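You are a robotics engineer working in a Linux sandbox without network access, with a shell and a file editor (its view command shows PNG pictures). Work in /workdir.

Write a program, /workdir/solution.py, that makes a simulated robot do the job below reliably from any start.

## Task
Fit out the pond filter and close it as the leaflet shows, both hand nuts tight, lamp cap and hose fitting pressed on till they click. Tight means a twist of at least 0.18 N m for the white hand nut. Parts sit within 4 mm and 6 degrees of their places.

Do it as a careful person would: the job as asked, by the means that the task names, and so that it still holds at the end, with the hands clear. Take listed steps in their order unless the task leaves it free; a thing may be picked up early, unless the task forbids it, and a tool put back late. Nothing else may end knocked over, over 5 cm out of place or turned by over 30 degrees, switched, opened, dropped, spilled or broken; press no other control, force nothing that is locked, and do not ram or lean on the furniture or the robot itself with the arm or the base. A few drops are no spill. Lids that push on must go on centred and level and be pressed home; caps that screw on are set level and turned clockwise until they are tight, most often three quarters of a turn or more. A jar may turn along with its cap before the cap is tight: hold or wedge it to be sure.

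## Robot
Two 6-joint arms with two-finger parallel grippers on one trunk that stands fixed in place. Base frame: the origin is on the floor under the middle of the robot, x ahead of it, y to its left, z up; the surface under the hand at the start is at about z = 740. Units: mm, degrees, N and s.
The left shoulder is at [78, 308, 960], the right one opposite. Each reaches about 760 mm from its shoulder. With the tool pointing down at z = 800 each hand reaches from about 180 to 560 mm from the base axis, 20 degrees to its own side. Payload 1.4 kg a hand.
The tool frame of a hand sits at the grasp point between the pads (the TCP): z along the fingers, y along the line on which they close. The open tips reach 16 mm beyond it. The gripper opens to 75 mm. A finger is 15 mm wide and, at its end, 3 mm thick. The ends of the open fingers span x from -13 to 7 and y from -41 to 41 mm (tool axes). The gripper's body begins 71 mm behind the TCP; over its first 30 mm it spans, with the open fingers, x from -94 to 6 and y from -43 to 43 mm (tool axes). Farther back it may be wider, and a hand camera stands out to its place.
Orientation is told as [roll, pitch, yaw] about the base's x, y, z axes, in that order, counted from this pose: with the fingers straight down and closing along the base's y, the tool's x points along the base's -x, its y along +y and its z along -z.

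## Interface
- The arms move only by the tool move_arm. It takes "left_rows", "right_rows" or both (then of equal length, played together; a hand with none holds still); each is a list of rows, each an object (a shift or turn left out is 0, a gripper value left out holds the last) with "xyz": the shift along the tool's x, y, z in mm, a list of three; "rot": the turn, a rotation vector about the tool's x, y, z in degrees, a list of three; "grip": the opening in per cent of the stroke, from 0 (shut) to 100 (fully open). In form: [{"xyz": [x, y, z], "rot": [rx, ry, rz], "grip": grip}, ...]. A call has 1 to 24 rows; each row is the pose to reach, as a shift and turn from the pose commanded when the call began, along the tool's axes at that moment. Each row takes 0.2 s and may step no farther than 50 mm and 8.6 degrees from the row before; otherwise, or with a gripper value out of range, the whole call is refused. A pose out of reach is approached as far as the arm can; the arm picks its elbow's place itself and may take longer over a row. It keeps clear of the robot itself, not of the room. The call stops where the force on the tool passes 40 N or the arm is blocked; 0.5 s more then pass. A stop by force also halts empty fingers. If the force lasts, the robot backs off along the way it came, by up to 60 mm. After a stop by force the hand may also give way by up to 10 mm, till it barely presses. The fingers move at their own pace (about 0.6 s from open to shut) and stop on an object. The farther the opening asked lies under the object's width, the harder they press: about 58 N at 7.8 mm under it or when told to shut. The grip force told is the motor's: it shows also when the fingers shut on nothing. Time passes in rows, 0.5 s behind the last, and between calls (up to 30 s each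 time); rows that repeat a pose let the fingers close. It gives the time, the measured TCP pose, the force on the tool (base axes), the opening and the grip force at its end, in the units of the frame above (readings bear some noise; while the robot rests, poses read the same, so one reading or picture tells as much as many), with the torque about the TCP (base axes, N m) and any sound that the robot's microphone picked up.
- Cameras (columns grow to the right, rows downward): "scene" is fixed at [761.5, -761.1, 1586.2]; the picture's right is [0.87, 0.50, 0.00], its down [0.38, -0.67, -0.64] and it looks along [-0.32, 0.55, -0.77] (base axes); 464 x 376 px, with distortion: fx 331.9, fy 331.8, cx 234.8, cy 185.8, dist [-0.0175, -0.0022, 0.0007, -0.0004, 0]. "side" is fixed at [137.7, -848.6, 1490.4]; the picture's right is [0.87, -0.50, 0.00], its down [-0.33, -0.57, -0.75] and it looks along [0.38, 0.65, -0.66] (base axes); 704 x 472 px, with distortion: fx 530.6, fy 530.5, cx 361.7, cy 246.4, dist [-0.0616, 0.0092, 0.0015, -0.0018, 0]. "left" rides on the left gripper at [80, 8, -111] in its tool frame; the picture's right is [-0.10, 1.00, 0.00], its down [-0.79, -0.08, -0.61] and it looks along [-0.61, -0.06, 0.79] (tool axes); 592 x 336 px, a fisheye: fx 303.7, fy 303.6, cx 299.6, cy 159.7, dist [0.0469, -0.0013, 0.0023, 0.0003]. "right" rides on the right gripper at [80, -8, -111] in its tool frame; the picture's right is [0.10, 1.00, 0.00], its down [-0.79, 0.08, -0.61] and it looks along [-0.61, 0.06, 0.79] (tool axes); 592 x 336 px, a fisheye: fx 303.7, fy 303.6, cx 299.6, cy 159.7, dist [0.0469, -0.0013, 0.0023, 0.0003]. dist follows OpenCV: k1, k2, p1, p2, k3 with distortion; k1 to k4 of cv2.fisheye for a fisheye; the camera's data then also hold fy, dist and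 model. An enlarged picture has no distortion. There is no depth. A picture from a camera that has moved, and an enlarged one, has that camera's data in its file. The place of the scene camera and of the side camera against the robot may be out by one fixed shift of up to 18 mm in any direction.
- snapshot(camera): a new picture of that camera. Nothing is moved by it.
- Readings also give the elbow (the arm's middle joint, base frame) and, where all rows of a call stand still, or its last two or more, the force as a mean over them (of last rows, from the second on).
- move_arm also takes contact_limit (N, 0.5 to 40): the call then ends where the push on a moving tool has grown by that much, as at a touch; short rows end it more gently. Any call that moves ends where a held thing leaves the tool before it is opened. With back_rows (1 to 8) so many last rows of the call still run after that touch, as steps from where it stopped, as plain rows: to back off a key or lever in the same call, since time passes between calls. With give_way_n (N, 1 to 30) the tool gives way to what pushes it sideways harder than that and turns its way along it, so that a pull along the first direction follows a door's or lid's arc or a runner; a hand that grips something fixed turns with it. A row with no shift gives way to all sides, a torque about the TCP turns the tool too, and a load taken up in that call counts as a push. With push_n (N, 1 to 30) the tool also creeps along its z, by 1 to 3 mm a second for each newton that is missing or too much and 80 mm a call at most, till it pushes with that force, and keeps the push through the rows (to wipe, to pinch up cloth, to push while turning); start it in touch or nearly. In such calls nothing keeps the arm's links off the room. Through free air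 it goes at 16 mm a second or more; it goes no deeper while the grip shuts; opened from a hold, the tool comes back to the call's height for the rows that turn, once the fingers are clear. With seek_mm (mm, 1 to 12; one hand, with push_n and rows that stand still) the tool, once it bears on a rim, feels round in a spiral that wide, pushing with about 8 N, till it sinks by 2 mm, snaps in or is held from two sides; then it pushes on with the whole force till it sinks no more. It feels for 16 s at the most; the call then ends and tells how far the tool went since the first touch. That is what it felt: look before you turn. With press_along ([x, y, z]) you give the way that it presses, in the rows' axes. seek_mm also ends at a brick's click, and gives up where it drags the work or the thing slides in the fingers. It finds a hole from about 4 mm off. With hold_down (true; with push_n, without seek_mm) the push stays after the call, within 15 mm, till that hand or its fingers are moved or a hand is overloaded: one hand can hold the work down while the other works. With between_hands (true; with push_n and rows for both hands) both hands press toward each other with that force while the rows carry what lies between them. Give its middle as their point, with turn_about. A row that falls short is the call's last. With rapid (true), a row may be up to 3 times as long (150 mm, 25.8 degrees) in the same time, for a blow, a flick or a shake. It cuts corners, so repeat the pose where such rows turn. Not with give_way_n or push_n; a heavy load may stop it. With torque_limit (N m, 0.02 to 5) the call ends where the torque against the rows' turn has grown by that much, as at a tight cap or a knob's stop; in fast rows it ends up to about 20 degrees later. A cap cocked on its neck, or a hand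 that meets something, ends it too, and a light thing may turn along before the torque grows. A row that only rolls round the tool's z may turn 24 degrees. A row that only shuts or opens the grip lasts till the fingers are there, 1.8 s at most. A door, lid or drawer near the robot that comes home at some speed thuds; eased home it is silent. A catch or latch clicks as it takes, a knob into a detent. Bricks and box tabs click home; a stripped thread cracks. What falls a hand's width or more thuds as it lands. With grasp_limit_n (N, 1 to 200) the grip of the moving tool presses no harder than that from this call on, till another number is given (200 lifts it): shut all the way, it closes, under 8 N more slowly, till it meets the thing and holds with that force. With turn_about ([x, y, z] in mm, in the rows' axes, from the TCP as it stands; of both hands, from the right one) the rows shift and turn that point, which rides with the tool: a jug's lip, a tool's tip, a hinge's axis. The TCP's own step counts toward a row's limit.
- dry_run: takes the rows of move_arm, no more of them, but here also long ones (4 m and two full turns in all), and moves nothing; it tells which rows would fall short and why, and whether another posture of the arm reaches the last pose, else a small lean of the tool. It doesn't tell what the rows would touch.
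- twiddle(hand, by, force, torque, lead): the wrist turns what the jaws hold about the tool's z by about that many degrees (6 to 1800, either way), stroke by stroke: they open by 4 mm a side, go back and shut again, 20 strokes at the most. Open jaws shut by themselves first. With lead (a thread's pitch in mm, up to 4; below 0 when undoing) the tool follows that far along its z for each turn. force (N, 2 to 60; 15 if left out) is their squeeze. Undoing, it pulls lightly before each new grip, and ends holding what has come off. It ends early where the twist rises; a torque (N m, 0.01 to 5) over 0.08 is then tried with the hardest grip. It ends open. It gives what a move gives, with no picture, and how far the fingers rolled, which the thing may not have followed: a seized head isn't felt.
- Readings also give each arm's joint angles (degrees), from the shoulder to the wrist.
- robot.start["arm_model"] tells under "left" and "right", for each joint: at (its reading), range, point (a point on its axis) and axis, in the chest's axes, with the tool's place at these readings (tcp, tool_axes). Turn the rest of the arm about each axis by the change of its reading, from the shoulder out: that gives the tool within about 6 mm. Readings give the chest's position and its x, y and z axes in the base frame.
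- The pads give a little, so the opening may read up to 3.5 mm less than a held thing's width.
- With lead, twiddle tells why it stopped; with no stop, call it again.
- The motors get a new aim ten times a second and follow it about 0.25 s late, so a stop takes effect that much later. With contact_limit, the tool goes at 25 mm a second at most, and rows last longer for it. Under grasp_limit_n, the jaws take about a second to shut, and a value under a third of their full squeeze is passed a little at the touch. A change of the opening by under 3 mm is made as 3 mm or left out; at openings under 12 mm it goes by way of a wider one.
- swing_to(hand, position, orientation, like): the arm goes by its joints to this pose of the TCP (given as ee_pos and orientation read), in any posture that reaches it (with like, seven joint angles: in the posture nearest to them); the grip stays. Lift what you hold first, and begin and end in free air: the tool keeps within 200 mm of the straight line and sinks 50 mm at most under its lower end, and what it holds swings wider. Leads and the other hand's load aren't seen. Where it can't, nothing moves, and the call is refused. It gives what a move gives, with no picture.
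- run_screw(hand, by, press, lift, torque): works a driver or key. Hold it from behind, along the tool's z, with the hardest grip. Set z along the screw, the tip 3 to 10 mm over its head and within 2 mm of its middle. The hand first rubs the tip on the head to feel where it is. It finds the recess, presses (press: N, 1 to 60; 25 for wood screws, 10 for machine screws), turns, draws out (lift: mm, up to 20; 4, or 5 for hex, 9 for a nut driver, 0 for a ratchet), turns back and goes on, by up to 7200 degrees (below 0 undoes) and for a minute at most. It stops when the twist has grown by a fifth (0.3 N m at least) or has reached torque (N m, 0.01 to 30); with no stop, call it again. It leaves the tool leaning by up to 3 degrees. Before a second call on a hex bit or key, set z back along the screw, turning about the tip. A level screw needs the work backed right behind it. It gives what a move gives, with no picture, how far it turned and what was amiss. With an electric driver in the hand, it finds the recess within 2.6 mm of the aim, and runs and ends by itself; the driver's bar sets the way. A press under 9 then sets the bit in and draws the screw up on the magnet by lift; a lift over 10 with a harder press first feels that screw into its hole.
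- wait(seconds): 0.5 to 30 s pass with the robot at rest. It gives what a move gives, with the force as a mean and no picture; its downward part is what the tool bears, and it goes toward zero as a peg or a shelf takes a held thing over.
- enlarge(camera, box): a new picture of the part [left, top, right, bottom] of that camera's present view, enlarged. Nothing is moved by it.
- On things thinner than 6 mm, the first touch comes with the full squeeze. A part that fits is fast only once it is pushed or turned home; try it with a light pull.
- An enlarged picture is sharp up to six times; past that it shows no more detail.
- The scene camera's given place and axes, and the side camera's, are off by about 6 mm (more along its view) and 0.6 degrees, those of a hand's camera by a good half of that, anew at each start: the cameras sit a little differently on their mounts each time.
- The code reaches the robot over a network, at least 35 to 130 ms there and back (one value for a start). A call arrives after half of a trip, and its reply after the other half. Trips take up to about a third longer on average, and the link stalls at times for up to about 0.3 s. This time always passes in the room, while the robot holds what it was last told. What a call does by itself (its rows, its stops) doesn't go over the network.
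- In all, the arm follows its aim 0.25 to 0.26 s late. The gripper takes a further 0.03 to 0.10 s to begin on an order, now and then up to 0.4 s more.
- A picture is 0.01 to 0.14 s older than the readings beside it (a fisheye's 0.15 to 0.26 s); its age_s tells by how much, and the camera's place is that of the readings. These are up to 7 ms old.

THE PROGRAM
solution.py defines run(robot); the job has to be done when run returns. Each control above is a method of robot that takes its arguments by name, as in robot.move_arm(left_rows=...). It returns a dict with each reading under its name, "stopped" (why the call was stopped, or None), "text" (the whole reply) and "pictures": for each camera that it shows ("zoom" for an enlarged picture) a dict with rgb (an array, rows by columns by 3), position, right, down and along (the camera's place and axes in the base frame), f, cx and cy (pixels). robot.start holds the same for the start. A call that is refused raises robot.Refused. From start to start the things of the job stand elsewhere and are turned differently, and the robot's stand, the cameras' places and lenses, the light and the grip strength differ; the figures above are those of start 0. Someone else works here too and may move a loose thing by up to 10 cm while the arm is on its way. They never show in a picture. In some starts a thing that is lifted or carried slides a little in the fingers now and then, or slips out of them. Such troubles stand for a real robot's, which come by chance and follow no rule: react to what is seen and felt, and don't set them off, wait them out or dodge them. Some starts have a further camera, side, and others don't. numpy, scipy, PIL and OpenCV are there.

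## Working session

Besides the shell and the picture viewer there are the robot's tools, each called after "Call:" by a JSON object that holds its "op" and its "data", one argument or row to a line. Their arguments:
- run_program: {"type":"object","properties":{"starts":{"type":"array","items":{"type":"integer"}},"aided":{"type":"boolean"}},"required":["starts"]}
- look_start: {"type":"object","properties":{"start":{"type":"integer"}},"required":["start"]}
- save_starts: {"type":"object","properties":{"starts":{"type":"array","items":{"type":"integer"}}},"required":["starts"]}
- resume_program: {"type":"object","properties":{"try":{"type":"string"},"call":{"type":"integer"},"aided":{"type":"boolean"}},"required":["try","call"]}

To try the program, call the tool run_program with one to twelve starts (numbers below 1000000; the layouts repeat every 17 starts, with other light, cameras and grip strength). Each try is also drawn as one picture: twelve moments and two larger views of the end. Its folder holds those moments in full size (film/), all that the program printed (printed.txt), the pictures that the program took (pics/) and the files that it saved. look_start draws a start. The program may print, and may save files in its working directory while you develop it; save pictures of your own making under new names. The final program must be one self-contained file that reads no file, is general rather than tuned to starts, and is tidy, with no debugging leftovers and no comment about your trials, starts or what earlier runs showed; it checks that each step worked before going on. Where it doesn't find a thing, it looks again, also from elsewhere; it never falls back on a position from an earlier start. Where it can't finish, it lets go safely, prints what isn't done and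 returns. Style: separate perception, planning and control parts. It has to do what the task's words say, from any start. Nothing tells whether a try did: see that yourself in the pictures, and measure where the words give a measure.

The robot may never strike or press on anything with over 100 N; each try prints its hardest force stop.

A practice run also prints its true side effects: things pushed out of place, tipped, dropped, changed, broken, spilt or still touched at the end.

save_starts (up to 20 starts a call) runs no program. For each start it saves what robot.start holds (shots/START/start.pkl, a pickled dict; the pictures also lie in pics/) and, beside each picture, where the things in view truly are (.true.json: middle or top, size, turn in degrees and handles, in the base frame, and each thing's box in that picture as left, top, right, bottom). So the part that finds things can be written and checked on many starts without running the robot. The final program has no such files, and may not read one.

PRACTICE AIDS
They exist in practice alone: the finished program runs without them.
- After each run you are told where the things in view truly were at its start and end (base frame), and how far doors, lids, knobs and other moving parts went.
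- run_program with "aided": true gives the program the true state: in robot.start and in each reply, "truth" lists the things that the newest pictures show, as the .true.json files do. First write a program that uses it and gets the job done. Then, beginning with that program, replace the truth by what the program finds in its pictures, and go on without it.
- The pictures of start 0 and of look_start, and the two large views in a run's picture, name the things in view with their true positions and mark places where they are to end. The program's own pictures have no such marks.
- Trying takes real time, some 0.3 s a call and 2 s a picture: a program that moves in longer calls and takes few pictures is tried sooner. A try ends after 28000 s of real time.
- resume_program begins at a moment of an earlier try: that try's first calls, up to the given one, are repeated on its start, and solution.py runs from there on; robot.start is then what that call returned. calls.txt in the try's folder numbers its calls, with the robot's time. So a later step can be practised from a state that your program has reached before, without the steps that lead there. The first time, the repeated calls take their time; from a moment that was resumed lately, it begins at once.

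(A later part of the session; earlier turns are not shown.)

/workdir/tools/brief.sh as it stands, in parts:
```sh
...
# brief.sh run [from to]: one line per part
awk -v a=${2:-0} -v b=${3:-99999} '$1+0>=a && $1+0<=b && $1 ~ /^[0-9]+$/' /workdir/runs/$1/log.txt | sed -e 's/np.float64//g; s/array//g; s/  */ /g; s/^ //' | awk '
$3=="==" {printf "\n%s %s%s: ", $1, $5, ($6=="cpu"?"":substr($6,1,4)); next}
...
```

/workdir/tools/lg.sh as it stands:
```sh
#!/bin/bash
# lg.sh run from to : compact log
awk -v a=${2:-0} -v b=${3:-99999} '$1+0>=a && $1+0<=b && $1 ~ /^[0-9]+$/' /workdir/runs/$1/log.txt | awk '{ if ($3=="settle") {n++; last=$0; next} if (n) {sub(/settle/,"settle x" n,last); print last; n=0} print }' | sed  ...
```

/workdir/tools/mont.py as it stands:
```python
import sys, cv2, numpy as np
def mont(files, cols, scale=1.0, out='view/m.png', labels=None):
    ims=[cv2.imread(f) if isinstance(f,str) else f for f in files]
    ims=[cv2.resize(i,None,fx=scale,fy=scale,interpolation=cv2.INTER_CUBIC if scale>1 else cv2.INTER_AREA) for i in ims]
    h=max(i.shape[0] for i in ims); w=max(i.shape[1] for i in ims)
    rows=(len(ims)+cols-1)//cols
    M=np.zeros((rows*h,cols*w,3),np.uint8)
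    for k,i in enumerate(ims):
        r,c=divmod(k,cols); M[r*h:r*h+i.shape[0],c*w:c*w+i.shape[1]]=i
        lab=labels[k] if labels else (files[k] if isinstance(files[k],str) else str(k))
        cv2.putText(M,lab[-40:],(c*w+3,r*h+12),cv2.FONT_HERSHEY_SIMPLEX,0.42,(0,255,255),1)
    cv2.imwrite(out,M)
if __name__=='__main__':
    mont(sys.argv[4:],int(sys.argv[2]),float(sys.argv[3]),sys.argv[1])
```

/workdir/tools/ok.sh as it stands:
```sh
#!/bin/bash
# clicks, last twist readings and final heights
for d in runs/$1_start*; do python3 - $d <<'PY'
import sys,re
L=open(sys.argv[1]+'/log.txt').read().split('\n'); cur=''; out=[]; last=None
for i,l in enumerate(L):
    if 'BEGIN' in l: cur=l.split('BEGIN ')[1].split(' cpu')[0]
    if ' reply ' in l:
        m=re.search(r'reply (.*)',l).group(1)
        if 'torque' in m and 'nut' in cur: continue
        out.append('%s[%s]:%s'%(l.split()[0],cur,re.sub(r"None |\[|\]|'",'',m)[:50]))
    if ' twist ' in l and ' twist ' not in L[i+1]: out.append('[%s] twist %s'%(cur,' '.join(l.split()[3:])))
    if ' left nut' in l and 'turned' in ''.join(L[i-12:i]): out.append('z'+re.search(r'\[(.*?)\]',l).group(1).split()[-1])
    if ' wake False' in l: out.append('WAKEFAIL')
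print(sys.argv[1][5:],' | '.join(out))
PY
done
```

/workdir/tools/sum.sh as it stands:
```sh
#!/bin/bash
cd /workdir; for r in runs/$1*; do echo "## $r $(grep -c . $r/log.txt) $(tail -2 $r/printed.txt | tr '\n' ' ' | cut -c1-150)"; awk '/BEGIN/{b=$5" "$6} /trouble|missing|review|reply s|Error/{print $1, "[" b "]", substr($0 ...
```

Call:
{"op": "run_program", "data": {
  "starts": [34,35,36,37,38,42,44,46,48]
}}

```text
start 34: the program ran to its end; ended at 2709 s after 1381 calls; force stops 0; side effects: none; picture: runs/032_start34/film.png
truly, at the start (base frame, mm): filter tank middle [516.0, -55.0, 804.0], turned -108.0 degrees; yellow divider middle [269.0, 13.0, 792.0], turned 17.0 degrees; white divider middle [311.0, 26.0, 792.0], turned 17.0 degrees; grey standpipe middle [496.0, 177.0, 784.0], turned 92.0 degrees; orange cartridge middle [392.0, 269.0, 786.0], turned -172.0 degrees; purple cartridge middle [364.0, 446.0, 786.0], turned -68.0 degrees; blue filter pad middle [673.0, 272.0, 787.0], turned 38.0 degrees; red filter pad middle [321.0, 204.0, 787.0], turned 13.0 degrees; green filter pad middle [522.0, 237.0, 787.0], turned -98.0 degrees; black filter brush middle [359.0, 355.0, 786.0], turned -10.0 degrees; black filter brush middle [546.0, 425.0, 786.0], turned 0.0 degrees; black filter brush middle [486.0, 302.0, 786.0], turned 152.0 degrees; green filter lid middle [432.0, -351.0, 755.0], turned 2.0 degrees; ultraviolet lamp middle [321.0, -86.0, 801.0], turned -73.0 degrees; white hand nut middle [411.0, -510.0, 749.0], turned 23.0 degrees; white hand nut middle [479.0, -477.0, 749.0], turned 146.0 degrees
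truly, at the end (base frame, mm): filter tank middle [515.0, -55.0, 804.0], turned -108.0 degrees; yellow divider middle [534.0, 6.0, 792.0], turned 72.0 degrees; white divider middle [503.0, -94.0, 792.0], turned -108.0 degrees; grey standpipe middle [490.0, -135.0, 792.0], turned 58.0 degrees; orange cartridge middle [447.0, -122.0, 794.0], turned 94.0 degrees; purple cartridge middle [533.0, -149.0, 794.0], turned 170.0 degrees; blue filter pad middle [530.0, -13.0, 795.0], turned 72.0 degrees; red filter pad middle [520.0, -45.0, 795.0], turned -108.0 degrees; green filter pad middle [509.0, -76.0, 795.0], turned -108.0 degrees; black filter brush middle [587.0, 21.0, 794.0], turned -29.0 degrees; black filter brush middle [545.0, 35.0, 794.0], turned -35.0 degrees; black filter brush middle [502.0, 50.0, 794.0], turned 133.0 degrees; green filter lid middle [515.0, -55.0, 863.0], turned -108.0 degrees; ultraviolet lamp middle [489.0, -135.0, 826.0], turned -63.0 degrees; white hand nut middle [472.0, -190.0, 862.0], turned 128.0 degrees; white hand nut middle [559.0, 80.0, 862.0], turned 171.0 degrees
The filter is fitted out and closed.
done 17 calls 1381 cpu 175

start 35: the program ran to its end; ended at 2213 s after 1156 calls; force stops 0; side effects: none; picture: runs/032_start35/film.png
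truly, at the start (base frame, mm): filter tank middle [472.0, -8.0, 804.0], turned -80.0 degrees; yellow divider middle [238.0, 18.0, 792.0], turned 15.0 degrees; white divider middle [280.0, 29.0, 792.0], turned 15.0 degrees; grey standpipe middle [301.0, 144.0, 784.0], turned -103.0 degrees; orange cartridge middle [624.0, 225.0, 786.0], turned -105.0 degrees; purple cartridge middle [568.0, 427.0, 786.0], turned -147.0 degrees; blue filter pad middle [444.0, 459.0, 787.0], turned -19.0 degrees; red filter pad middle [499.0, 234.0, 787.0], turned -91.0 degrees; green filter pad middle [248.0, 355.0, 787.0], turned -164.0 degrees; black filter brush middle [570.0, 304.0, 786.0], turned -131.0 degrees; black filter brush middle [387.0, 222.0, 786.0], turned -32.0 degrees; black filter brush middle [284.0, 225.0, 786.0], turned 27.0 degrees; green filter lid middle [479.0, -291.0, 755.0], turned -1.0 degrees; ultraviolet lamp middle [286.0, -83.0, 801.0], turned -75.0 degrees; white hand nut middle [275.0, -427.0, 749.0], turned 146.0 degrees; white hand nut middle [374.0, -419.0, 749.0], turned -166.0 degrees
truly, at the end (base frame, mm): filter tank middle [472.0, -8.0, 804.0], turned -81.0 degrees; yellow divider middle [461.0, 55.0, 792.0], turned 99.0 degrees; white divider middle [478.0, -48.0, 792.0], turned -81.0 degrees; grey standpipe middle [486.0, -90.0, 792.0], turned -96.0 degrees; orange cartridge middle [441.0, -98.0, 794.0], turned -173.0 degrees; purple cartridge middle [530.0, -83.0, 794.0], turned 114.0 degrees; blue filter pad middle [463.0, 36.0, 795.0], turned -81.0 degrees; red filter pad middle [469.0, 3.0, 795.0], turned -81.0 degrees; green filter pad middle [477.0, -30.0, 795.0], turned -81.0 degrees; black filter brush middle [500.0,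 93.0, 794.0], turned -124.0 degrees; black filter brush middle [412.0, 78.0, 794.0], turned -9.0 degrees; black filter brush middle [456.0, 85.0, 794.0], turned -26.0 degrees; green filter lid middle [471.0, -7.0, 863.0], turned -81.0 degrees; ultraviolet lamp middle [484.0, -90.0, 826.0], turned 83.0 degrees; white hand nut middle [495.0, -148.0, 862.0], turned -113.0 degrees; white hand nut middle [449.0, 132.0, 862.0], turned -111.0 degrees
The filter is fitted out and closed.
done 17 calls 1156 cpu 147

start 36: the program ran to its end; ended at 2870 s after 1538 calls; force stops 0; side effects: none; picture: runs/032_start36/film.png
truly, at the start (base frame, mm): filter tank middle [533.0, 47.0, 804.0], turned 79.0 degrees; yellow divider middle [337.0, 151.0, 792.0], turned -14.0 degrees; white divider middle [380.0, 140.0, 792.0], turned -14.0 degrees; grey standpipe middle [339.0, 487.0, 784.0], turned 161.0 degrees; orange cartridge middle [264.0, 446.0, 786.0], turned 39.0 degrees; purple cartridge middle [350.0, 361.0, 786.0], turned -19.0 degrees; blue filter pad middle [727.0, 326.0, 787.0], turned -79.0 degrees; red filter pad middle [471.0, 269.0, 787.0], turned -85.0 degrees; green filter pad middle [500.0, 341.0, 787.0], turned -99.0 degrees; black filter brush middle [489.0, 428.0, 786.0], turned 120.0 degrees; black filter brush middle [619.0, 482.0, 786.0], turned 98.0 degrees; black filter brush middle [444.0, 515.0, 786.0], turned -38.0 degrees; green filter lid middle [446.0, -220.0, 755.0], turned 1.0 degrees; ultraviolet lamp middle [330.0, 39.0, 801.0], turned -104.0 degrees; white hand nut middle [401.0, -378.0, 749.0], turned -71.0 degrees; white hand nut middle [257.0, -421.0, 749.0], turned 68.0 degrees
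truly, at the end (base frame, mm): filter tank middle [532.0, 48.0, 804.0], turned 79.0 degrees; yellow divider middle [520.0, -15.0, 792.0], turned -101.0 degrees; white divider middle [539.0, 88.0, 792.0], turned 79.0 degrees; grey standpipe middle [549.0, 130.0, 792.0], turned 124.0 degrees; orange cartridge middle [593.0, 121.0, 794.0], turned -35.0 degrees; purple cartridge middle [504.0, 139.0, 794.0], turned -46.0 degrees; blue filter pad middle [524.0, 4.0, 795.0], turned -101.0 degrees; red filter pad middle [531.0, 36.0, 795.0], turned -101.0 degrees; green filter pad middle [537.0, 69.0, 795.0], turned -101.0 degrees; black filter brush middle [558.0, -55.0, 794.0], turned 92.0 degrees; black filter brush middle [469.0, -37.0, 794.0], turned 70.0 degrees; black filter brush middle [514.0, -45.0, 794.0], turned -96.0 degrees; green filter lid middle [531.0, 47.0, 863.0], turned 79.0 degrees; ultraviolet lamp middle [548.0, 129.0, 826.0], turned 124.0 degrees; white hand nut middle [504.0, -92.0, 862.0], turned 45.0 degrees; white hand nut middle [559.0, 187.0, 862.0], turned -49.0 degrees
The filter is fitted out and closed.
done 17 calls 1538 cpu 189

start 37: the program ran to its end; ended at 2115 s after 1101 calls; force stops 0; side effects: none; picture: runs/032_start37/film.png
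truly, at the start (base frame, mm): filter tank middle [421.0, 44.0, 804.0], turned -99.0 degrees; yellow divider middle [208.0, 119.0, 792.0], turned -10.0 degrees; white divider middle [251.0, 111.0, 792.0], turned -10.0 degrees; grey standpipe middle [570.0, 69.0, 784.0], turned 151.0 degrees; orange cartridge middle [390.0, 392.0, 786.0], turned -138.0 degrees; purple cartridge middle [484.0, 471.0, 786.0], turned 145.0 degrees; blue filter pad middle [647.0, 443.0, 787.0], turned -178.0 degrees; red filter pad middle [503.0, 263.0, 787.0], turned -86.0 degrees; green filter pad middle [513.0, 392.0, 787.0], turned -97.0 degrees; black filter brush middle [201.0, 255.0, 786.0], turned -102.0 degrees; black filter brush middle [253.0, 382.0, 786.0], turned -47.0 degrees; black filter brush middle [220.0, 455.0, 786.0], turned -140.0 degrees; green filter lid middle [410.0, -222.0, 755.0], turned 0.0 degrees; ultraviolet lamp middle [209.0, 7.0, 801.0], turned -100.0 degrees; white hand nut middle [276.0, -407.0, 749.0], turned -124.0 degrees; white hand nut middle [501.0, -358.0, 749.0], turned 172.0 degrees
truly, at the end (base frame, mm): filter tank middle [421.0, 44.0, 804.0], turned -99.0 degrees; yellow divider middle [433.0, 107.0, 792.0], turned 81.0 degrees; white divider middle [415.0, 4.0, 792.0], turned -99.0 degrees; grey standpipe middle [408.0, -39.0, 792.0], turned 110.0 degrees; orange cartridge middle [363.0, -32.0, 794.0], turned -164.0 degrees; purple cartridge middle [452.0, -47.0, 794.0], turned 105.0 degrees; blue filter pad middle [429.0, 88.0, 795.0], turned 81.0 degrees; red filter pad middle [425.0, 56.0, 795.0], turned -99.0 degrees; green filter pad middle [419.0, 23.0, 795.0], turned -99.0 degrees; black filter brush middle [481.0, 131.0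, 794.0], turned -52.0 degrees; black filter brush middle [437.0, 138.0, 794.0], turned -72.0 degrees; black filter brush middle [392.0, 145.0, 794.0], turned 166.0 degrees; green filter lid middle [422.0, 44.0, 863.0], turned -99.0 degrees; ultraviolet lamp middle [408.0, -39.0, 826.0], turned -24.0 degrees; white hand nut middle [398.0, -96.0, 862.0], turned -93.0 degrees; white hand nut middle [444.0, 184.0, 862.0], turned -92.0 degrees
The filter is fitted out and closed.
done 17 calls 1101 cpu 135

start 38: the program ran to its end; ended at 2348 s after 1169 calls; force stops 0; side effects: none; picture: runs/032_start38/film.png
truly, at the start (base frame, mm): filter tank middle [458.0, 36.0, 804.0], turned -86.0 degrees; yellow divider middle [262.0, 44.0, 792.0], turned -1.0 degrees; white divider middle [306.0, 43.0, 792.0], turned -1.0 degrees; grey standpipe middle [582.0, 45.0, 784.0], turned 109.0 degrees; orange cartridge middle [568.0, 268.0, 786.0], turned 80.0 degrees; purple cartridge middle [736.0, 430.0, 786.0], turned 41.0 degrees; blue filter pad middle [298.0, 432.0, 787.0], turned 23.0 degrees; red filter pad middle [441.0, 263.0, 787.0], turned -65.0 degrees; green filter pad middle [436.0, 523.0, 787.0], turned 23.0 degrees; black filter brush middle [637.0, 378.0, 786.0], turned -2.0 degrees; black filter brush middle [258.0, 180.0, 786.0], turned 85.0 degrees; black filter brush middle [430.0, 358.0, 786.0], turned -18.0 degrees; green filter lid middle [460.0, -222.0, 755.0], turned 0.0 degrees; ultraviolet lamp middle [280.0, -67.0, 801.0], turned -91.0 degrees; white hand nut middle [474.0, -351.0, 749.0], turned -85.0 degrees; white hand nut middle [690.0, -384.0, 749.0], turned 73.0 degrees
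truly, at the end (base frame, mm): filter tank middle [458.0, 36.0, 804.0], turned -87.0 degrees; yellow divider middle [455.0, 100.0, 792.0], turned 93.0 degrees; white divider middle [461.0, -4.0, 792.0], turned -87.0 degrees; grey standpipe middle [463.0, -48.0, 792.0], turned 67.0 degrees; orange cartridge middle [418.0, -50.0, 794.0], turned 83.0 degrees; purple cartridge middle [508.0, -45.0, 794.0], turned -107.0 degrees; blue filter pad middle [456.0, 81.0, 795.0], turned -87.0 degrees; red filter pad middle [459.0, 47.0, 795.0], turned -87.0 degrees; green filter pad middle [461.0, 15.0, 795.0], turned -87.0 degrees; black filter brush middle [408.0, 128.0, 794.0], turned 1.0 degrees; black filter brush middle [497.0, 133.0, 794.0], turned 117.0 degrees; black filter brush middle [452.0, 131.0, 794.0], turned -90.0 degrees; green filter lid middle [458.0, 36.0, 863.0], turned -87.0 degrees; ultraviolet lamp middle [463.0, -48.0, 826.0], turned -71.0 degrees; white hand nut middle [466.0, -105.0, 862.0], turned 15.0 degrees; white hand nut middle [450.0, 178.0, 862.0], turned 104.0 degrees
The filter is fitted out and closed.
done 17 calls 1169 cpu 168

start 42: the program ran to its end; ended at 1219 s after 713 calls; force stops 0; side effects: none; picture: runs/032_start42/film.png
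truly, at the start (base frame, mm): filter tank middle [523.0, 46.0, 804.0], turned 93.0 degrees; yellow divider middle [305.0, 106.0, 792.0], turned -23.0 degrees; white divider middle [345.0, 89.0, 792.0], turned -23.0 degrees; grey standpipe middle [362.0, 379.0, 784.0], turned -32.0 degrees; orange cartridge middle [446.0, 320.0, 786.0], turned -163.0 degrees; purple cartridge middle [364.0, 258.0, 786.0], turned 41.0 degrees; blue filter pad middle [549.0, 368.0, 787.0], turned 173.0 degrees; red filter pad middle [305.0, 435.0, 787.0], turned -86.0 degrees; green filter pad middle [612.0, 245.0, 787.0], turned -98.0 degrees; black filter brush middle [424.0, 464.0, 786.0], turned -51.0 degrees; black filter brush middle [623.0, 369.0, 786.0], turned -175.0 degrees; black filter brush middle [687.0, 426.0, 786.0], turned 156.0 degrees; green filter lid middle [401.0, -300.0, 755.0], turned 2.0 degrees; ultraviolet lamp middle [282.0, -4.0, 801.0], turned -113.0 degrees; white hand nut middle [469.0, -159.0, 749.0], turned 16.0 degrees; white hand nut middle [619.0, -419.0, 749.0], turned -166.0 degrees
truly, at the end (base frame, mm): filter tank middle [545.0, 45.0, 804.0], turned 104.0 degrees; yellow divider middle [560.0, -18.0, 792.0], turned -76.0 degrees; white divider middle [535.0, 84.0, 792.0], turned 104.0 degrees; grey standpipe middle [524.0, 126.0, 792.0], turned -94.0 degrees; orange cartridge middle [567.0, 137.0, 794.0], turned -149.0 degrees; purple cartridge middle [481.0, 115.0, 794.0], turned 54.0 degrees; blue filter pad middle [556.0, 2.0, 795.0], turned 104.0 degrees; red filter pad middle [548.0, 33.0, 795.0], turned -76.0 degrees; green filter pad middle [538.0, 65.0, 795.0], turned -76.0 degrees; black filter brush middle [524.0, -59.0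, 794.0], turned -174.0 degrees; black filter brush middle [568.0, -47.0, 794.0], turned -177.0 degrees; black filter brush middle [612.0, -37.0, 794.0], turned 152.0 degrees; green filter lid middle [545.0, 45.0, 863.0], turned 104.0 degrees; ultraviolet lamp middle [281.0, -4.0, 801.0], turned -113.0 degrees; white hand nut middle [469.0, -159.0, 749.0], turned 16.0 degrees; white hand nut middle [580.0, -93.0, 870.0], turned -138.0 degrees
Stopped: the nut 1 could not be tightened. Not done: nut 1, nut 2, lamp, hose fitting, lamp cap.
done 12 calls 713 cpu 126

start 44: the program ran to its end; ended at 2214 s after 1092 calls; force stops 1, the hardest at 53 N; side effects: none; picture: runs/032_start44/film.png
truly, at the start (base frame, mm): filter tank middle [410.0, -86.0, 804.0], turned -91.0 degrees; yellow divider middle [236.0, -8.0, 792.0], turned -3.0 degrees; white divider middle [280.0, -10.0, 792.0], turned -3.0 degrees; grey standpipe middle [595.0, 189.0, 784.0], turned 157.0 degrees; orange cartridge middle [206.0, 366.0, 786.0], turned 56.0 degrees; purple cartridge middle [415.0, 375.0, 786.0], turned 169.0 degrees; blue filter pad middle [541.0, 327.0, 787.0], turned 48.0 degrees; red filter pad middle [561.0, 45.0, 787.0], turned -171.0 degrees; green filter pad middle [479.0, 192.0, 787.0], turned -106.0 degrees; black filter brush middle [575.0, -184.0, 786.0], turned -165.0 degrees; black filter brush middle [336.0, 259.0, 786.0], turned -172.0 degrees; black filter brush middle [308.0, 167.0, 786.0], turned 174.0 degrees; green filter lid middle [435.0, -363.0, 755.0], turned 2.0 degrees; ultraviolet lamp middle [250.0, -119.0, 801.0], turned -93.0 degrees; white hand nut middle [309.0, -590.0, 749.0], turned -2.0 degrees; white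 hand nut middle [288.0, -532.0, 749.0], turned 115.0 degrees
truly, at the end (base frame, mm): filter tank middle [410.0, -86.0, 804.0], turned -91.0 degrees; yellow divider middle [412.0, -22.0, 792.0], turned -91.0 degrees; white divider middle [411.0, -127.0, 792.0], turned -91.0 degrees; orange cartridge middle [364.0, -169.0, 794.0], turned -142.0 degrees; purple cartridge middle [454.0, -171.0, 794.0], turned 76.0 degrees; blue filter pad middle [411.0, -40.0, 795.0], turned 89.0 degrees; red filter pad middle [411.0, -73.0, 795.0], turned 89.0 degrees; green filter pad middle [409.0, -106.0, 795.0], turned -91.0 degrees; black filter brush middle [367.0, 10.0, 794.0], turned 178.0 degrees; black filter brush middle [456.0, 9.0, 794.0], turned -160.0 degrees; black filter brush middle [411.0, 10.0, 794.0], turned 112.0 degrees; green filter lid middle [411.0, -86.0, 863.0], turned -91.0 degrees; ultraviolet lamp middle [410.0, -170.0, 826.0], turned -121.0 degrees; white hand nut middle [409.0, -228.0, 862.0], turned 49.0 degrees; white hand nut middle [412.0, 56.0, 862.0], turned -173.0 degrees; purple lamp cap middle [486.0, -537.0, 756.0], turned -99.0 degrees
Stopped: row 12 steps farther than a row can; nothing moved. Not done: hose fitting, lamp cap.
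done 15 calls 1091 cpu 161

start 46: the program ran to its end; ended at 2161 s after 1072 calls; force stops 0; side effects: none; picture: runs/032_start46/film.png
truly, at the start (base frame, mm): filter tank middle [454.0, 83.0, 804.0], turned -88.0 degrees; yellow divider middle [255.0, 87.0, 792.0], turned 17.0 degrees; white divider middle [297.0, 100.0, 792.0], turned 17.0 degrees; grey standpipe middle [366.0, 632.0, 784.0], turned -160.0 degrees; orange cartridge middle [503.0, 309.0, 786.0], turned 138.0 degrees; purple cartridge middle [435.0, 483.0, 786.0], turned -92.0 degrees; blue filter pad middle [592.0, 511.0, 787.0], turned -33.0 degrees; red filter pad middle [304.0, 318.0, 787.0], turned 57.0 degrees; green filter pad middle [619.0, 159.0, 787.0], turned -10.0 degrees; black filter brush middle [617.0, 321.0, 786.0], turned -99.0 degrees; black filter brush middle [268.0, 423.0, 786.0], turned -105.0 degrees; black filter brush middle [302.0, 525.0, 786.0], turned -109.0 degrees; green filter lid middle [453.0, -192.0, 755.0], turned -6.0 degrees; ultraviolet lamp middle [308.0, -12.0, 801.0], turned -73.0 degrees; white hand nut middle [216.0, -320.0, 749.0], turned 74.0 degrees; white hand nut middle [475.0, -404.0, 749.0], turned -115.0 degrees
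truly, at the end (base frame, mm): filter tank middle [454.0, 82.0, 804.0], turned -88.0 degrees; yellow divider middle [451.0, 146.0, 792.0], turned 92.0 degrees; white divider middle [456.0, 41.0, 792.0], turned 92.0 degrees; grey standpipe middle [457.0, -1.0, 792.0], turned 84.0 degrees; orange cartridge middle [411.0, -3.0, 794.0], turned 140.0 degrees; purple cartridge middle [502.0, 0.0, 794.0], turned -121.0 degrees; blue filter pad middle [453.0, 127.0, 795.0], turned -88.0 degrees; red filter pad middle [453.0, 95.0, 795.0], turned 92.0 degrees; green filter pad middle [456.0, 61.0, 795.0], turned -88.0 degrees; black filter brush middle [496.0, 179.0, 794.0], turned -98.0 degrees; black filter brush middle [406.0, 176.0, 794.0], turned -134.0 degrees; black filter brush middle [451.0, 177.0, 794.0], turned -153.0 degrees; green filter lid middle [453.0, 83.0, 863.0], turned -88.0 degrees; ultraviolet lamp middle [456.0, -1.0, 826.0], turned -57.0 degrees; white hand nut middle [449.0, 224.0, 862.0], turned 142.0 degrees; white hand nut middle [459.0, -60.0, 862.0], turned 12.0 degrees
Stopped: the hose fitting is out of reach. Not done: hose fitting, lamp cap.
done 15 calls 1072 cpu 186

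start 48: the program ran to its end; ended at 2422 s after 1204 calls; force stops 0; side effects: none; picture: runs/032_start48/film.png
truly, at the start (base frame, mm): filter tank middle [399.0, 6.0, 804.0], turned -89.0 degrees; yellow divider middle [224.0, 59.0, 792.0], turned -8.0 degrees; white divider middle [268.0, 52.0, 792.0], turned -8.0 degrees; grey standpipe middle [328.0, 349.0, 784.0], turned 57.0 degrees; orange cartridge middle [360.0, 242.0, 786.0], turned -51.0 degrees; purple cartridge middle [236.0, 241.0, 786.0], turned 91.0 degrees; blue filter pad middle [494.0, 289.0, 787.0], turned -119.0 degrees; red filter pad middle [548.0, 44.0, 787.0], turned 166.0 degrees; green filter pad middle [419.0, 432.0, 787.0], turned 17.0 degrees; black filter brush middle [497.0, 489.0, 786.0], turned -101.0 degrees; black filter brush middle [339.0, 420.0, 786.0], turned 162.0 degrees; black filter brush middle [605.0, 417.0, 786.0], turned 165.0 degrees; green filter lid middle [363.0, -308.0, 755.0], turned 1.0 degrees; ultraviolet lamp middle [229.0, -53.0, 801.0], turned -98.0 degrees; white hand nut middle [264.0, -531.0, 749.0], turned -108.0 degrees; white hand nut middle [482.0, -539.0, 749.0], turned -159.0 degrees
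truly, at the end (base frame, mm): filter tank middle [399.0, 6.0, 804.0], turned -89.0 degrees; yellow divider middle [399.0, 70.0, 792.0], turned 91.0 degrees; white divider middle [400.0, -34.0, 792.0], turned -89.0 degrees; grey standpipe middle [400.0, -78.0, 792.0], turned -17.0 degrees; orange cartridge middle [355.0, -78.0, 794.0], turned -50.0 degrees; purple cartridge middle [446.0, -77.0, 794.0], turned 16.0 degrees; blue filter pad middle [400.0, 51.0, 795.0], turned -89.0 degrees; red filter pad middle [400.0, 18.0, 795.0], turned 91.0 degrees; green filter pad middle [401.0, -15.0, 795.0], turned -89.0 degrees; black filter brush middle [443.0, 101.0, 794.0], turned 140.0 degrees; black filter brush middle [397.0, 101.0, 794.0], turned 131.0 degrees; black filter brush middle [353.0, 101.0, 794.0], turned 152.0 degrees; green filter lid middle [398.0, 7.0, 863.0], turned -89.0 degrees; ultraviolet lamp middle [400.0, -76.0, 826.0], turned -43.0 degrees; white hand nut middle [401.0, -136.0, 862.0], turned -35.0 degrees; white hand nut middle [397.0, 148.0, 862.0], turned -82.0 degrees
The filter is fitted out and closed.
done 17 calls 1204 cpu 196
```

```bash
cd /workdir; tools/sum.sh 032 150 14 | grep -v review; tools/ok.sh 032 | cut -c1-420
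```

```text
## runs/032_start34 1393 The filter is fitted out and closed. done 17 calls 1381 cpu 175 
397 [standpipe cpu] reply stopped in row 5 (left hand): the held thing left the tool; the commanded pose is now the measured one ['stopped in row 5 (left hand): the held 
397 [standpipe cpu] trouble stopped in row 5 (left hand): the held thing left the tool; the commanded pose is now the measured one
884 [nut 1] trouble the fingers don't get to the nut 1
1247 [hose fitting] trouble the hose fitting is not where it was
## runs/032_start35 1164 The filter is fitted out and closed. done 17 calls 1156 cpu 147 
1040 [hose fitting] trouble the hose fitting is not where it was
## runs/032_start36 1572 The filter is fitted out and closed. done 17 calls 1538 cpu 189 
532 [standpipe cpu] trouble the standpipe does not go in
632 [standpipe cpu] trouble the standpipe does not go in
674 [purple cartridge] reply stopped in row 7 (left hand): the held thing left the tool; the commanded pose is now the measured one ['stopped in row 7 (left hand): the held 
674 [purple cartridge] trouble stopped in row 7 (left hand): the held thing left the tool; the commanded pose is now the measured one
1227 [nut 2] trouble the fingers don't get to the nut 2
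1249 [nut 2] trouble the fingers don't get to the nut 2
1384 [hose fitting] trouble the hose fitting is not where it was
## runs/032_start37 1106 The filter is fitted out and closed. done 17 calls 1101 cpu 135 
## runs/032_start38 1181 The filter is fitted out and closed. done 17 calls 1169 cpu 168 
## runs/032_start42 785 Stopped: the nut 1 could not be tightened. Not done: nut 1, nut 2, lamp, hose fitting, lamp cap. done 12 calls 713 cpu 126 
525 [lid cpu] trouble the lid does not go home
576 [nut 1] trouble the nut 1 is not where it was
651 [nut 1] trouble the fingers don't get to the nut 1
676 [nut 1] trouble the fingers don't get to the nut 1
694 [nut 1] reply stopped in row 7 (right hand): the arm was blocked (hand on something outside); the commanded pose is now the measured one ['stops so far: 1', '
694 [nut 1] trouble stopped in row 7 (right hand): the arm was blocked (hand on something outside); the commanded pose is now the measured one
711 [nut 1] trouble the fingers don't get to the nut 1
## runs/032_start44 1129 Stopped: row 12 steps farther than a row can; nothing moved. Not done: hose fitting, lamp cap. done 15 calls 1091 cpu 161 
389 [purple cartridge] reply stopped in row 9 (left hand): the held thing left the tool; the commanded pose is now the measured one ['stopped in row 9 (left hand): the held 
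389 [purple cartridge] trouble stopped in row 9 (left hand): the held thing left the tool; the commanded pose is now the measured one
1014 [hose fitting] trouble the hose fitting is not where it was
1025 [hose fitting] reply stopped in row 7 (right hand): the force on the tool passed its limit at 53 N (the readings are from after the stop); the commanded pose is now 
1025 [hose fitting] trouble stopped in row 7 (right hand): the force on the tool passed its limit at 53 N (the readings are from after the stop); the commanded pose is no
1082 [hose fitting] trouble the fingers don't get to the hose fitting
## runs/032_start46 1076 Stopped: the hose fitting is out of reach. Not done: hose fitting, lamp cap. done 15 calls 1072 cpu 186 
1046 [hose fitting] trouble the hose fitting is not where it was
## runs/032_start48 1179 The filter is fitted out and closed. done 17 calls 1204 cpu 196 
942 [hose fitting] trouble the hose fitting is not where it was
962 [hose fitting] trouble the fingers don't get to the hose fitting
982 [hose fitting] trouble the hose fitting is not where it was
1014 [hose fitting] trouble the hose fitting can't be seen in the hand
1090 [hose fitting] trouble the hose fitting is caught on the way down
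032_start34 397[standpipe]:stopped in row 5 (left hand): the held thing left  | [nut 1] twist 25.5 24.48 74.15 | [nut 1] twist 18.0 15.38 490.8 | z1.3 | [nut 2] twist 10.5 8.06 465.94 | z2.5 | 1309[hose fitting]:heard: snap | 1372[lamp cap]:heard: snap
032_start35 [nut 1] twist 13.5 11.36 469.05 | z3.8 | [nut 2] twist 4.5 2.28 465.46 | z2.9 | 1110[hose fitting]:heard: snap | 1147[lamp cap]:heard: snap
032_start36 674[purple cartridge]:stopped in row 7 (left hand): the held thing left  | [nut 1] twist 10.5 8.23 460.44 | z2.3 | [nut 2] twist 25.5 24.74 153.38 | [nut 2] twist 4.5 2.39 482.52 | z2.2 | 1464[hose fitting]:heard: snap | 1529[lamp cap]:heard: snap
032_start37 [nut 1] twist 19.5 16.65 499.89 | z2.7 | [nut 2] twist 25.5 25.35 68.78 | [nut 2] twist 22.5 19.71 459.83 | z3.3 | 1057[hose fitting]:heard: snap | 1093[lamp cap]:heard: snap
032_start38 [nut 1] twist 4.5 1.88 454.53 | z1.7 | [nut 2] twist 6.0 3.18 483.93 | z2.7 | 1112[hose fitting]:heard: snap | 1161[lamp cap]:heard: snap
032_start42 694[nut 1]:stopped in row 7 (right hand): the arm was blocked | 695[nut 1]:stops so far: 1 | 696[nut 1]:stops so far: 1 | 697[nut 1]:stops so far: 1 | 700[nut 1]:stops so far: 1 | 702[nut 1]:stops so far: 1 | 704[nut 1]:stops so far: 1 | 705[nut 1]:stops so far: 1 | 706[nut 1]:stops so far: 1 | 707[nut 1]:stops so far: 1 | 708[nut 1]:stops so far: 1 | 709[nut 1]:stops so far: 1 | 710[nut 1]:stops so far: 
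032_start44 389[purple cartridge]:stopped in row 9 (left hand): the held thing left  | [nut 1] twist 4.5 2.22 471.91 | z1.7 | [nut 2] twist 25.5 -334.98 50.2 | [nut 2] twist 9.0 5.74 508.81 | z2.9 | 1025[hose fitting]:stopped in row 7 (right hand): the force on the to | 1026[hose fitting]:stops so far: 1, the hardest at 53 N | 1027[hose fitting]:stops so far: 1, the hardest at 53 N | 1028[hose fitting]:stops so far: 
032_start46 [nut 1] twist 16.5 13.49 488.56 | z2.2 | [nut 2] twist 6.0 3.52 483.64 | z2.7
032_start48 [nut 1] twist 4.5 1.83 487.68 | z3.6 | [nut 2] twist 6.0 3.63 461.35 | z2.4 | 1154[hose fitting]:heard: snap | 1196[lamp cap]:heard: snap
```

```bash
cd /workdir && n=$(grep -n "BEGIN nut 1" runs/032_start42/log.txt | cut -d: -f1); tail -n +$n runs/032_start42/log.txt | grep -v "settle\|twist" | sed 's/np.float64//g; s/array//g; s/  */ /g' | cut -c1-140 | sed -n 28,120p
```

```text
 604 1033 track r lid sup 0.90 mer 0.90 n 670 [ 0.2 -0.1 0.1] [-0.1 -0. 0. ]
 604 1033 track r nut 1 sup 0.94 mer 0.94 n 73 [-0.4 -0.1 0.1] [ 0. 0.1 -0.2]
 605 1033 track l lid sup 0.85 mer 0.85 n 367 [-0.3 0.2 -0.1] [ 0. -0. -0.]
 605 1033 track l nut 1 sup 0.88 mer 0.88 n 31 [ 0.5 0.2 -0.3] [ 0. -0.1 0. ]
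 605 1033 inspect nut 1 [ 0.5 -1. 11.2] [ 0.3 -0.2 -0.2] sd [0.3 0.2 0.3] [0.2 0.3 0.5] grip [ 0.6 0. 1.8 -0.4 -0.3 0.4]
 606 1036 dropped 7.0 6.52
 608 1038 track r tank sup 0.88 mer 0.88 n 86 [-0. 0. -0.1] [0.1 0. 0. ]
 608 1038 track r lid sup 0.88 mer 0.88 n 664 [ 0.1 -0. 0.2] [-0. 0. -0.]
 608 1038 track r nut 1 sup 0.95 mer 0.95 n 73 [-0.3 0. 0.1] [-0. 0.3 -0. ]
 609 1038 track l lid sup 0.85 mer 0.85 n 368 [-0.2 0. -0.1] [-0. 0. 0.]
 609 1038 track l nut 1 sup 0.89 mer 0.89 n 29 [ 0.2 0. -0. ] [ 0. -0.1 -0. ]
 609 1038 inspect nut 1 [ 0.5 -1.1 11.4] [ 0.5 -0.2 -0.2] sd [0.3 0.2 0.3] [0.2 0.2 0.5] grip [ 0.6 0. 1.7 -0.3 -0.1 0.5]
 610 1041 dropped 7.0 6.86
 612 1043 track r tank sup 0.89 mer 0.89 n 85 [-0.5 0.4 -0.3] [ 0.1 0.1 -0. ]
 612 1043 track r lid sup 0.87 mer 0.87 n 670 [0.1 0. 0. ] [ 0. 0. -0.]
 612 1043 track r nut 1 sup 0.95 mer 0.95 n 71 [-0.3 -0.1 0.1] [-0.1 -0. -0.1]
 613 1043 track l lid sup 0.86 mer 0.86 n 368 [-0.1 0. -0.2] [-0. -0. 0.]
 613 1043 track l nut 1 sup 0.91 mer 0.91 n 30 [ 0.4 0.1 -0.2] [0. 0. 0.1]
 613 1043 inspect nut 1 [ 0.8 -1.5 14.4] [ 0.1 -0.3 -0.2] sd [0.3 0.2 0.3] [0.2 0.2 0.4] grip [ 0.6 0. 1.7 -0.3 -0.1 0.5]
 615 1047 dropped 7.0 6.73
 617 1049 track r tank sup 0.89 mer 0.89 n 97 [-0.5 -0.8 -0.1] [-0. 0.1 -0.1]
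 617 1049 track r lid sup 0.87 mer 0.87 n 727 [-0.1 0.1 0.4] [ 0. -0. -0.]
 617 1049 track r nut 1 sup 0.92 mer 0.92 n 73 [-0.2 -0. 0.1] [-0. 0.2 -0.1]
 618 1049 track l lid sup 0.86 mer 0.86 n 368 [-0. -0. -0.2] [-0. -0. 0.]
 618 1049 track l nut 1 sup 0.87 mer 0.87 n 30 [ 0.1 0. -0.1] [0. 0.1 0.1]
 618 1049 inspect nut 1 [-0.2 -1.2 13.3] [0.5 0.4 0.5] sd [0.3 0.2 0.3] [0.2 0.2 0.4] grip [ 0.6 0. 1.6 -0.2 0.1 0.5]
 622 1057 dropped 7.0 0.95
 624 1061 press 4.0 [ 0.4 0.6 6.1 10. 80. -20. ] [ 512.7 -102.6 880.8]
 625 1062 seated 0.68
 626 1062 track r tank sup 0.86 mer 0.86 n 116 [-1.4 0.8 -1. ] [ 0.2 0.1 -0.1]
 626 1062 track r lid sup 0.84 mer 0.84 n 701 [-0.1 0.1 0.1] [-0. 0. -0.1]
 626 1062 track r nut 1 sup 0.94 mer 0.94 n 72 [-0.1 -0. 0.2] [ 0. -0.2 0. ]
 627 1062 track l lid sup 0.83 mer 0.83 n 366 [ 0. 0.2 -0.2] [ 0. -0. 0.1]
 627 1062 track l nut 1 sup 0.85 mer 0.85 n 29 [-0. -0. 0.2] [ 0. -0.1 0. ]
 627 1062 inspect nut 1 [-0.3 1. 1.7] [0. 0.4 0.5] sd [0.3 0.2 0.3] [0.2 0.3 0.4] grip [ 0.6 -0. 1.3 -0.3 -0.1 0.5]
 631 1066 track r tank sup 0.86 mer 0.86 n 77 [-0.2 -0. 0.1] [-0. 0.1 0. ]
 631 1066 track r lid sup 0.90 mer 0.90 n 756 [-0.1 -0.5 -0. ] [ 0. -0. -0.1]
 631 1066 track r nut 1 sup 0.87 mer 0.87 n 78 [-1. 0.2 0.5] [ 0.4 -0.1 -0.3]
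 632 1066 track l lid sup 0.85 mer 0.85 n 370 [-0.1 0.2 -0.1] [ 0. -0. 0.]
 632 1066 track l nut 1 sup 0.95 mer 0.95 n 70 [ 0.9 0.8 -0. ] [-0.6 0.4 -0.5]
 632 1066 left nut 1 [0.4 1. 2.3] [ 0.2 0.5 -0.4] sd [0.4 0.6 0.4] [0.3 0.4 0.8] grip 
 632 1066 leg right 90.0 15.0
 636 1076 track r nut 1 sup 0.95 mer 0.95 n 209 [ 0.4 -0.7 0.2] [ 0.3 -0.3 0.7]
 638 1078 track r nut 1 sup 0.95 mer 0.95 n 208 [-0.1 -0.5 -0.7] [ 0.1 0. -0. ]
 640 1081 track r nut 1 sup 0.95 mer 0.95 n 204 [-0.5 -0.1 -0.4] [-0. 0. 0.]
 643 1087 track r tank sup 0.77 mer 0.77 n 145 WIDE [ 1. -7.5 1.9] [ 0.6 -0. 5.1]
 643 1087 track r lid sup 0.95 mer 0.95 n 382 [ 0.6 0.1 -0.7] [-0.1 -0. -0.2]
 643 1087 track r nut 1 sup 0.97 mer 0.97 n 126 [ 1.2 -0.5 -0.1] [ 0. 0. -8.1]
 651 1107 trouble the fingers don't get to the nut 1
 652 1110 leg right 60.0 22.5
 656 1116 track r nut 1 sup 0.92 mer 0.92 n 165 WIDE [25.4 1.1 -1.2] [ 0.1 -0.1 3.8]
 658 1120 track r nut 1 sup 0.92 mer 0.92 n 196 [3.4 0.2 0.3] [ 0. -0.1 -0.2]
 668 1137 track r nut 1 sup 0.93 mer 0.93 n 194 [-0.2 -0.9 -0.7] [ 0. -0. -0.1]
 676 1151 trouble the fingers don't get to the nut 1
 677 1155 leg right 60.0 22.5
 680 1158 track r nut 1 sup 0.90 mer 0.90 n 187 [-0.2 -0.2 0.1] [ 0. -0.1 -0. ]
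 682 1160 track r nut 1 sup 0.93 mer 0.93 n 169 [-0.4 -0.4 -0.8] [-0.1 0.1 -0.1]
 684 1163 track r nut 1 sup 0.96 mer 0.96 n 166 [-0.6 -0.2 -0.3] [-0. 0. -0.]
 687 1168 track r tank sup 0.69 mer 0.69 n 144 WIDE [ -1.2 -10.8 0.7] [ 0.1 -0.3 6.9]
 687 1168 track r lid sup 0.90 mer 0.90 n 454 [ 0.8 0. -1.3] [-0. 0.1 -0.2]
 687 1168 track r nut 1 sup 0.17 mer 0.10 n 113 [-1.8 0.5 -1.2] [-0.1 0.3 -0.8]
 688 1168 track r nut 1 sup 0.89 mer 0.89 n 101 WIDE [-26.3 0.5 -0.2] [-0.1 0.2 -6.7]
 694 1182 reply stopped in row 7 (right hand): the arm was blocked (hand on something outside); the commanded pose is now the measured one [
 694 1182 trouble stopped in row 7 (right hand): the arm was blocked (hand on something outside); the commanded pose is now the measured one
 695 1185 reply None ['stops so far: 1']
 695 1185 leg right 30.0 22.5
 696 1186 reply None ['stops so far: 1']
 696 1186 wake True [-0. 0.1 -0.7 -0.2 -0.1 0. ]
 697 1191 reply None ['stops so far: 1']
 699 1191 track r nut 1 sup 0.92 mer 0.92 n 201 WIDE [3.2 1.1 6.4] [ 0.1 -0.7 15.9]
 700 1194 reply None ['stops so far: 1']
 701 1194 track r nut 1 sup 0.93 mer 0.93 n 195 [ 2.5 -1.3 3.8] [ 0.1 -0.5 -0. ]
 702 1197 reply None ['stops so far: 1']
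 703 1197 track r nut 1 sup 0.91 mer 0.91 n 192 [-5.4 -1. -4. ] [-0. 0.6 0. ]
 704 1199 reply None ['stops so far: 1']
 705 1201 reply None ['stops so far: 1']
 706 1203 reply None ['stops so far: 1']
 707 1204 reply None ['stops so far: 1']
 708 1206 reply None ['stops so far: 1']
 709 1208 reply None ['stops so far: 1']
 710 1209 reply None ['stops so far: 1']
 711 1211 reply None ['stops so far: 1']
 711 1211 trouble the fingers don't get to the nut 1
 712 1214 reply None ['stops so far: 1']
 713 1219 reply None ['stops so far: 1']
```

```bash
cd /workdir && cat exp/t27.py; python exp/t27.py 032_start42 632 653 right | cut -c1-230; tools/lg.sh 032_start42 640 651 150;  python tools/mont.py view/m.png 4 0.6 runs/032_start42/ov/{0635,0640,0643,0655,0684,0687,0698}.jpg
```

```text
import sys; sys.path[:0]=['/workdir/tools','/workdir/exp']
from replay import *
run,a,b=sys.argv[1],int(sys.argv[2]),int(sys.argv[3]); R=loadall(f'runs/{run}/replies.pkl'); side=sys.argv[4]
np.set_printoptions(precision=2,suppress=True,linewidth=220)
for n in range(a,b):
    name,k,r=R[n]
    if name=='enlarge': continue
    rows=k.get(side+'_rows',[{}]); print(n,name[:5],len(rows),np.r_[rows[-1].get('xyz',[]),rows[-1].get('rot',[])].round(1),'q',np.array(r[side+'_joint angles'])[[0,1,3,4,5,6]],'F',r.get(side+'_mean force',r[side+'_wrist_force']),r[side+'_wrist_torque'],r[side+'_gripper_width'],'STOP'*bool(r['stopped']))
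633 move_ 1 [] q [ 27.7  29.1  88.3  24.9 105.9  21.3] F [0.0, 0.5, -0.8] [-0.01, -0.01, 0.0] 40.9 
634 move_ 15 [ -0.3  -1.4   5.   -8.9  22.  -18.6] q [24.  52.3 43.9 65.6 90.9  2.1] F [0.7, 0.7, 0.1] [-0.01, 0.02, -0.03] 40.9 
637 move_ 6 [ 0.8  0.8  3.5 -0.5 -0.5 -0.8] q [24.  51.1 46.7 63.4 90.4  1.3] F [3.1, 2.1, 0.3] [0.0, -0.01, -0.04] 40.9 
639 move_ 8 [ 6.  -0.4 18.  -0.1 -0.1  0.1] q [24.1 50.2 52.6 58.  90.4  1.2] F [1.1, 1.4, -1.0] [0.0, 0.04, -0.01] 40.9 
641 move_ 1 [-0.5 -0.4 -0.1  0.1 -0.1 -0.1] q [24.  50.2 52.7 58.  90.4  1.2] F [-1.4, -1.2, -0.8] [-0.02, -0.02, -0.01] 40.9 
642 move_ 22 [  0.2  -4.    3.  -24.    1.5 -86.2] q [ 23.4  64.1  27.1  80.   75.3 -87. ] F [3.5, 1.8, 0.1] [0.2, -0.42, -0.08] 40.9 
644 move_ 8 [  5.1 -19.8  -2.5   3.3  -0.1  -3. ] q [ 22.8  66.8  23.4  76.3  75.2 -90.8] F [-10.8, -5.4, -4.0] [0.25, -0.63, 0.03] 40.9 
645 move_ 9 [-0.2 -0.9 -2.   0.2  0.3 -0.6] q [ 23.1  64.8  22.3  76.3  75.8 -91.6] F [-10.5, -4.3, -4.4] [0.29, -0.67, -0.06] 40.9 
646 move_ 9 [-1.1 -0.1 -1.2  0.   0.1 -0.3] q [ 23.1  66.7  23.2  76.4  75.5 -92.2] F [-7.3, -2.3, -5.6] [0.24, -0.59, 0.04] 40.9 
647 move_ 9 [ 0.3 -0.2  1.  -0.   0.  -0.1] q [ 23.1  67.1  22.6  76.9  75.6 -91.8] F [-4.1, -0.6, -3.0] [0.24, -0.54, -0.05] 40.9 
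648 move_ 9 [ 0.2  0.6  0.3 -0.2 -0.   0.1] q [ 23.1  64.4  23.1  76.5  75.5 -92.1] F [-17.7, -6.3, -4.7] [0.24, -0.6, -0.01] 40.9 
649 move_ 9 [-0.5 -0.7 -2.2  0.3  0.1 -0.1] q [ 23.   66.7  22.7  76.7  75.6 -92.1] F [-15.0, -5.7, -7.2] [0.29, -0.65, 0.02] 40.9 
650 move_ 9 [ 0.5  0.2  0.8 -0.1 -0.   0. ] q [ 23.   66.7  22.7  76.7  75.6 -92.5] F [-14.9, -5.4, -5.9] [0.29, -0.66, -0.02] 40.9 
651 move_ 9 [-0.1  0.1 -0.2 -0.   0.  -0. ] q [ 23.   68.2  21.6  78.1  75.6 -92.4] F [-13.5, -5.7, -6.0] [0.23, -0.67, -0.01] 40.9 
652 move_ 13 [ -7.4   0.  -31.4   1.9   0.   -0.6] q [ 23.1  60.3  22.6  77.9  75.6 -92.4] F [-3.5, -1.0, -2.4] [0.22, -0.57, 0.0] 40.9 
 640 1081 track r nut 1 sup 0.95 mer 0.95 n 204 [-0.5 -0.1 -0.4] [-0. 0. 0.]
 640 1081 settle x1 [-0.8 0.1 -1. -0. 0.1 -0. ]
 643 1087 track r tank sup 0.77 mer 0.77 n 145 WIDE [ 1. -7.5 1.9] [ 0.6 -0. 5.1]
 643 1087 track r lid sup 0.95 mer 0.95 n 382 [ 0.6 0.1 -0.7] [-0.1 -0. -0.2]
 643 1087 track r nut 1 sup 0.97 mer 0.97 n 126 [ 1.2 -0.5 -0.1] [ 0. 0. -8.1]
 651 1107 settle x9 [-20.6 -8. 8.7 -1.9 4.8 0.5]
 651 1107 trouble the fingers don't get to the nut 1
```

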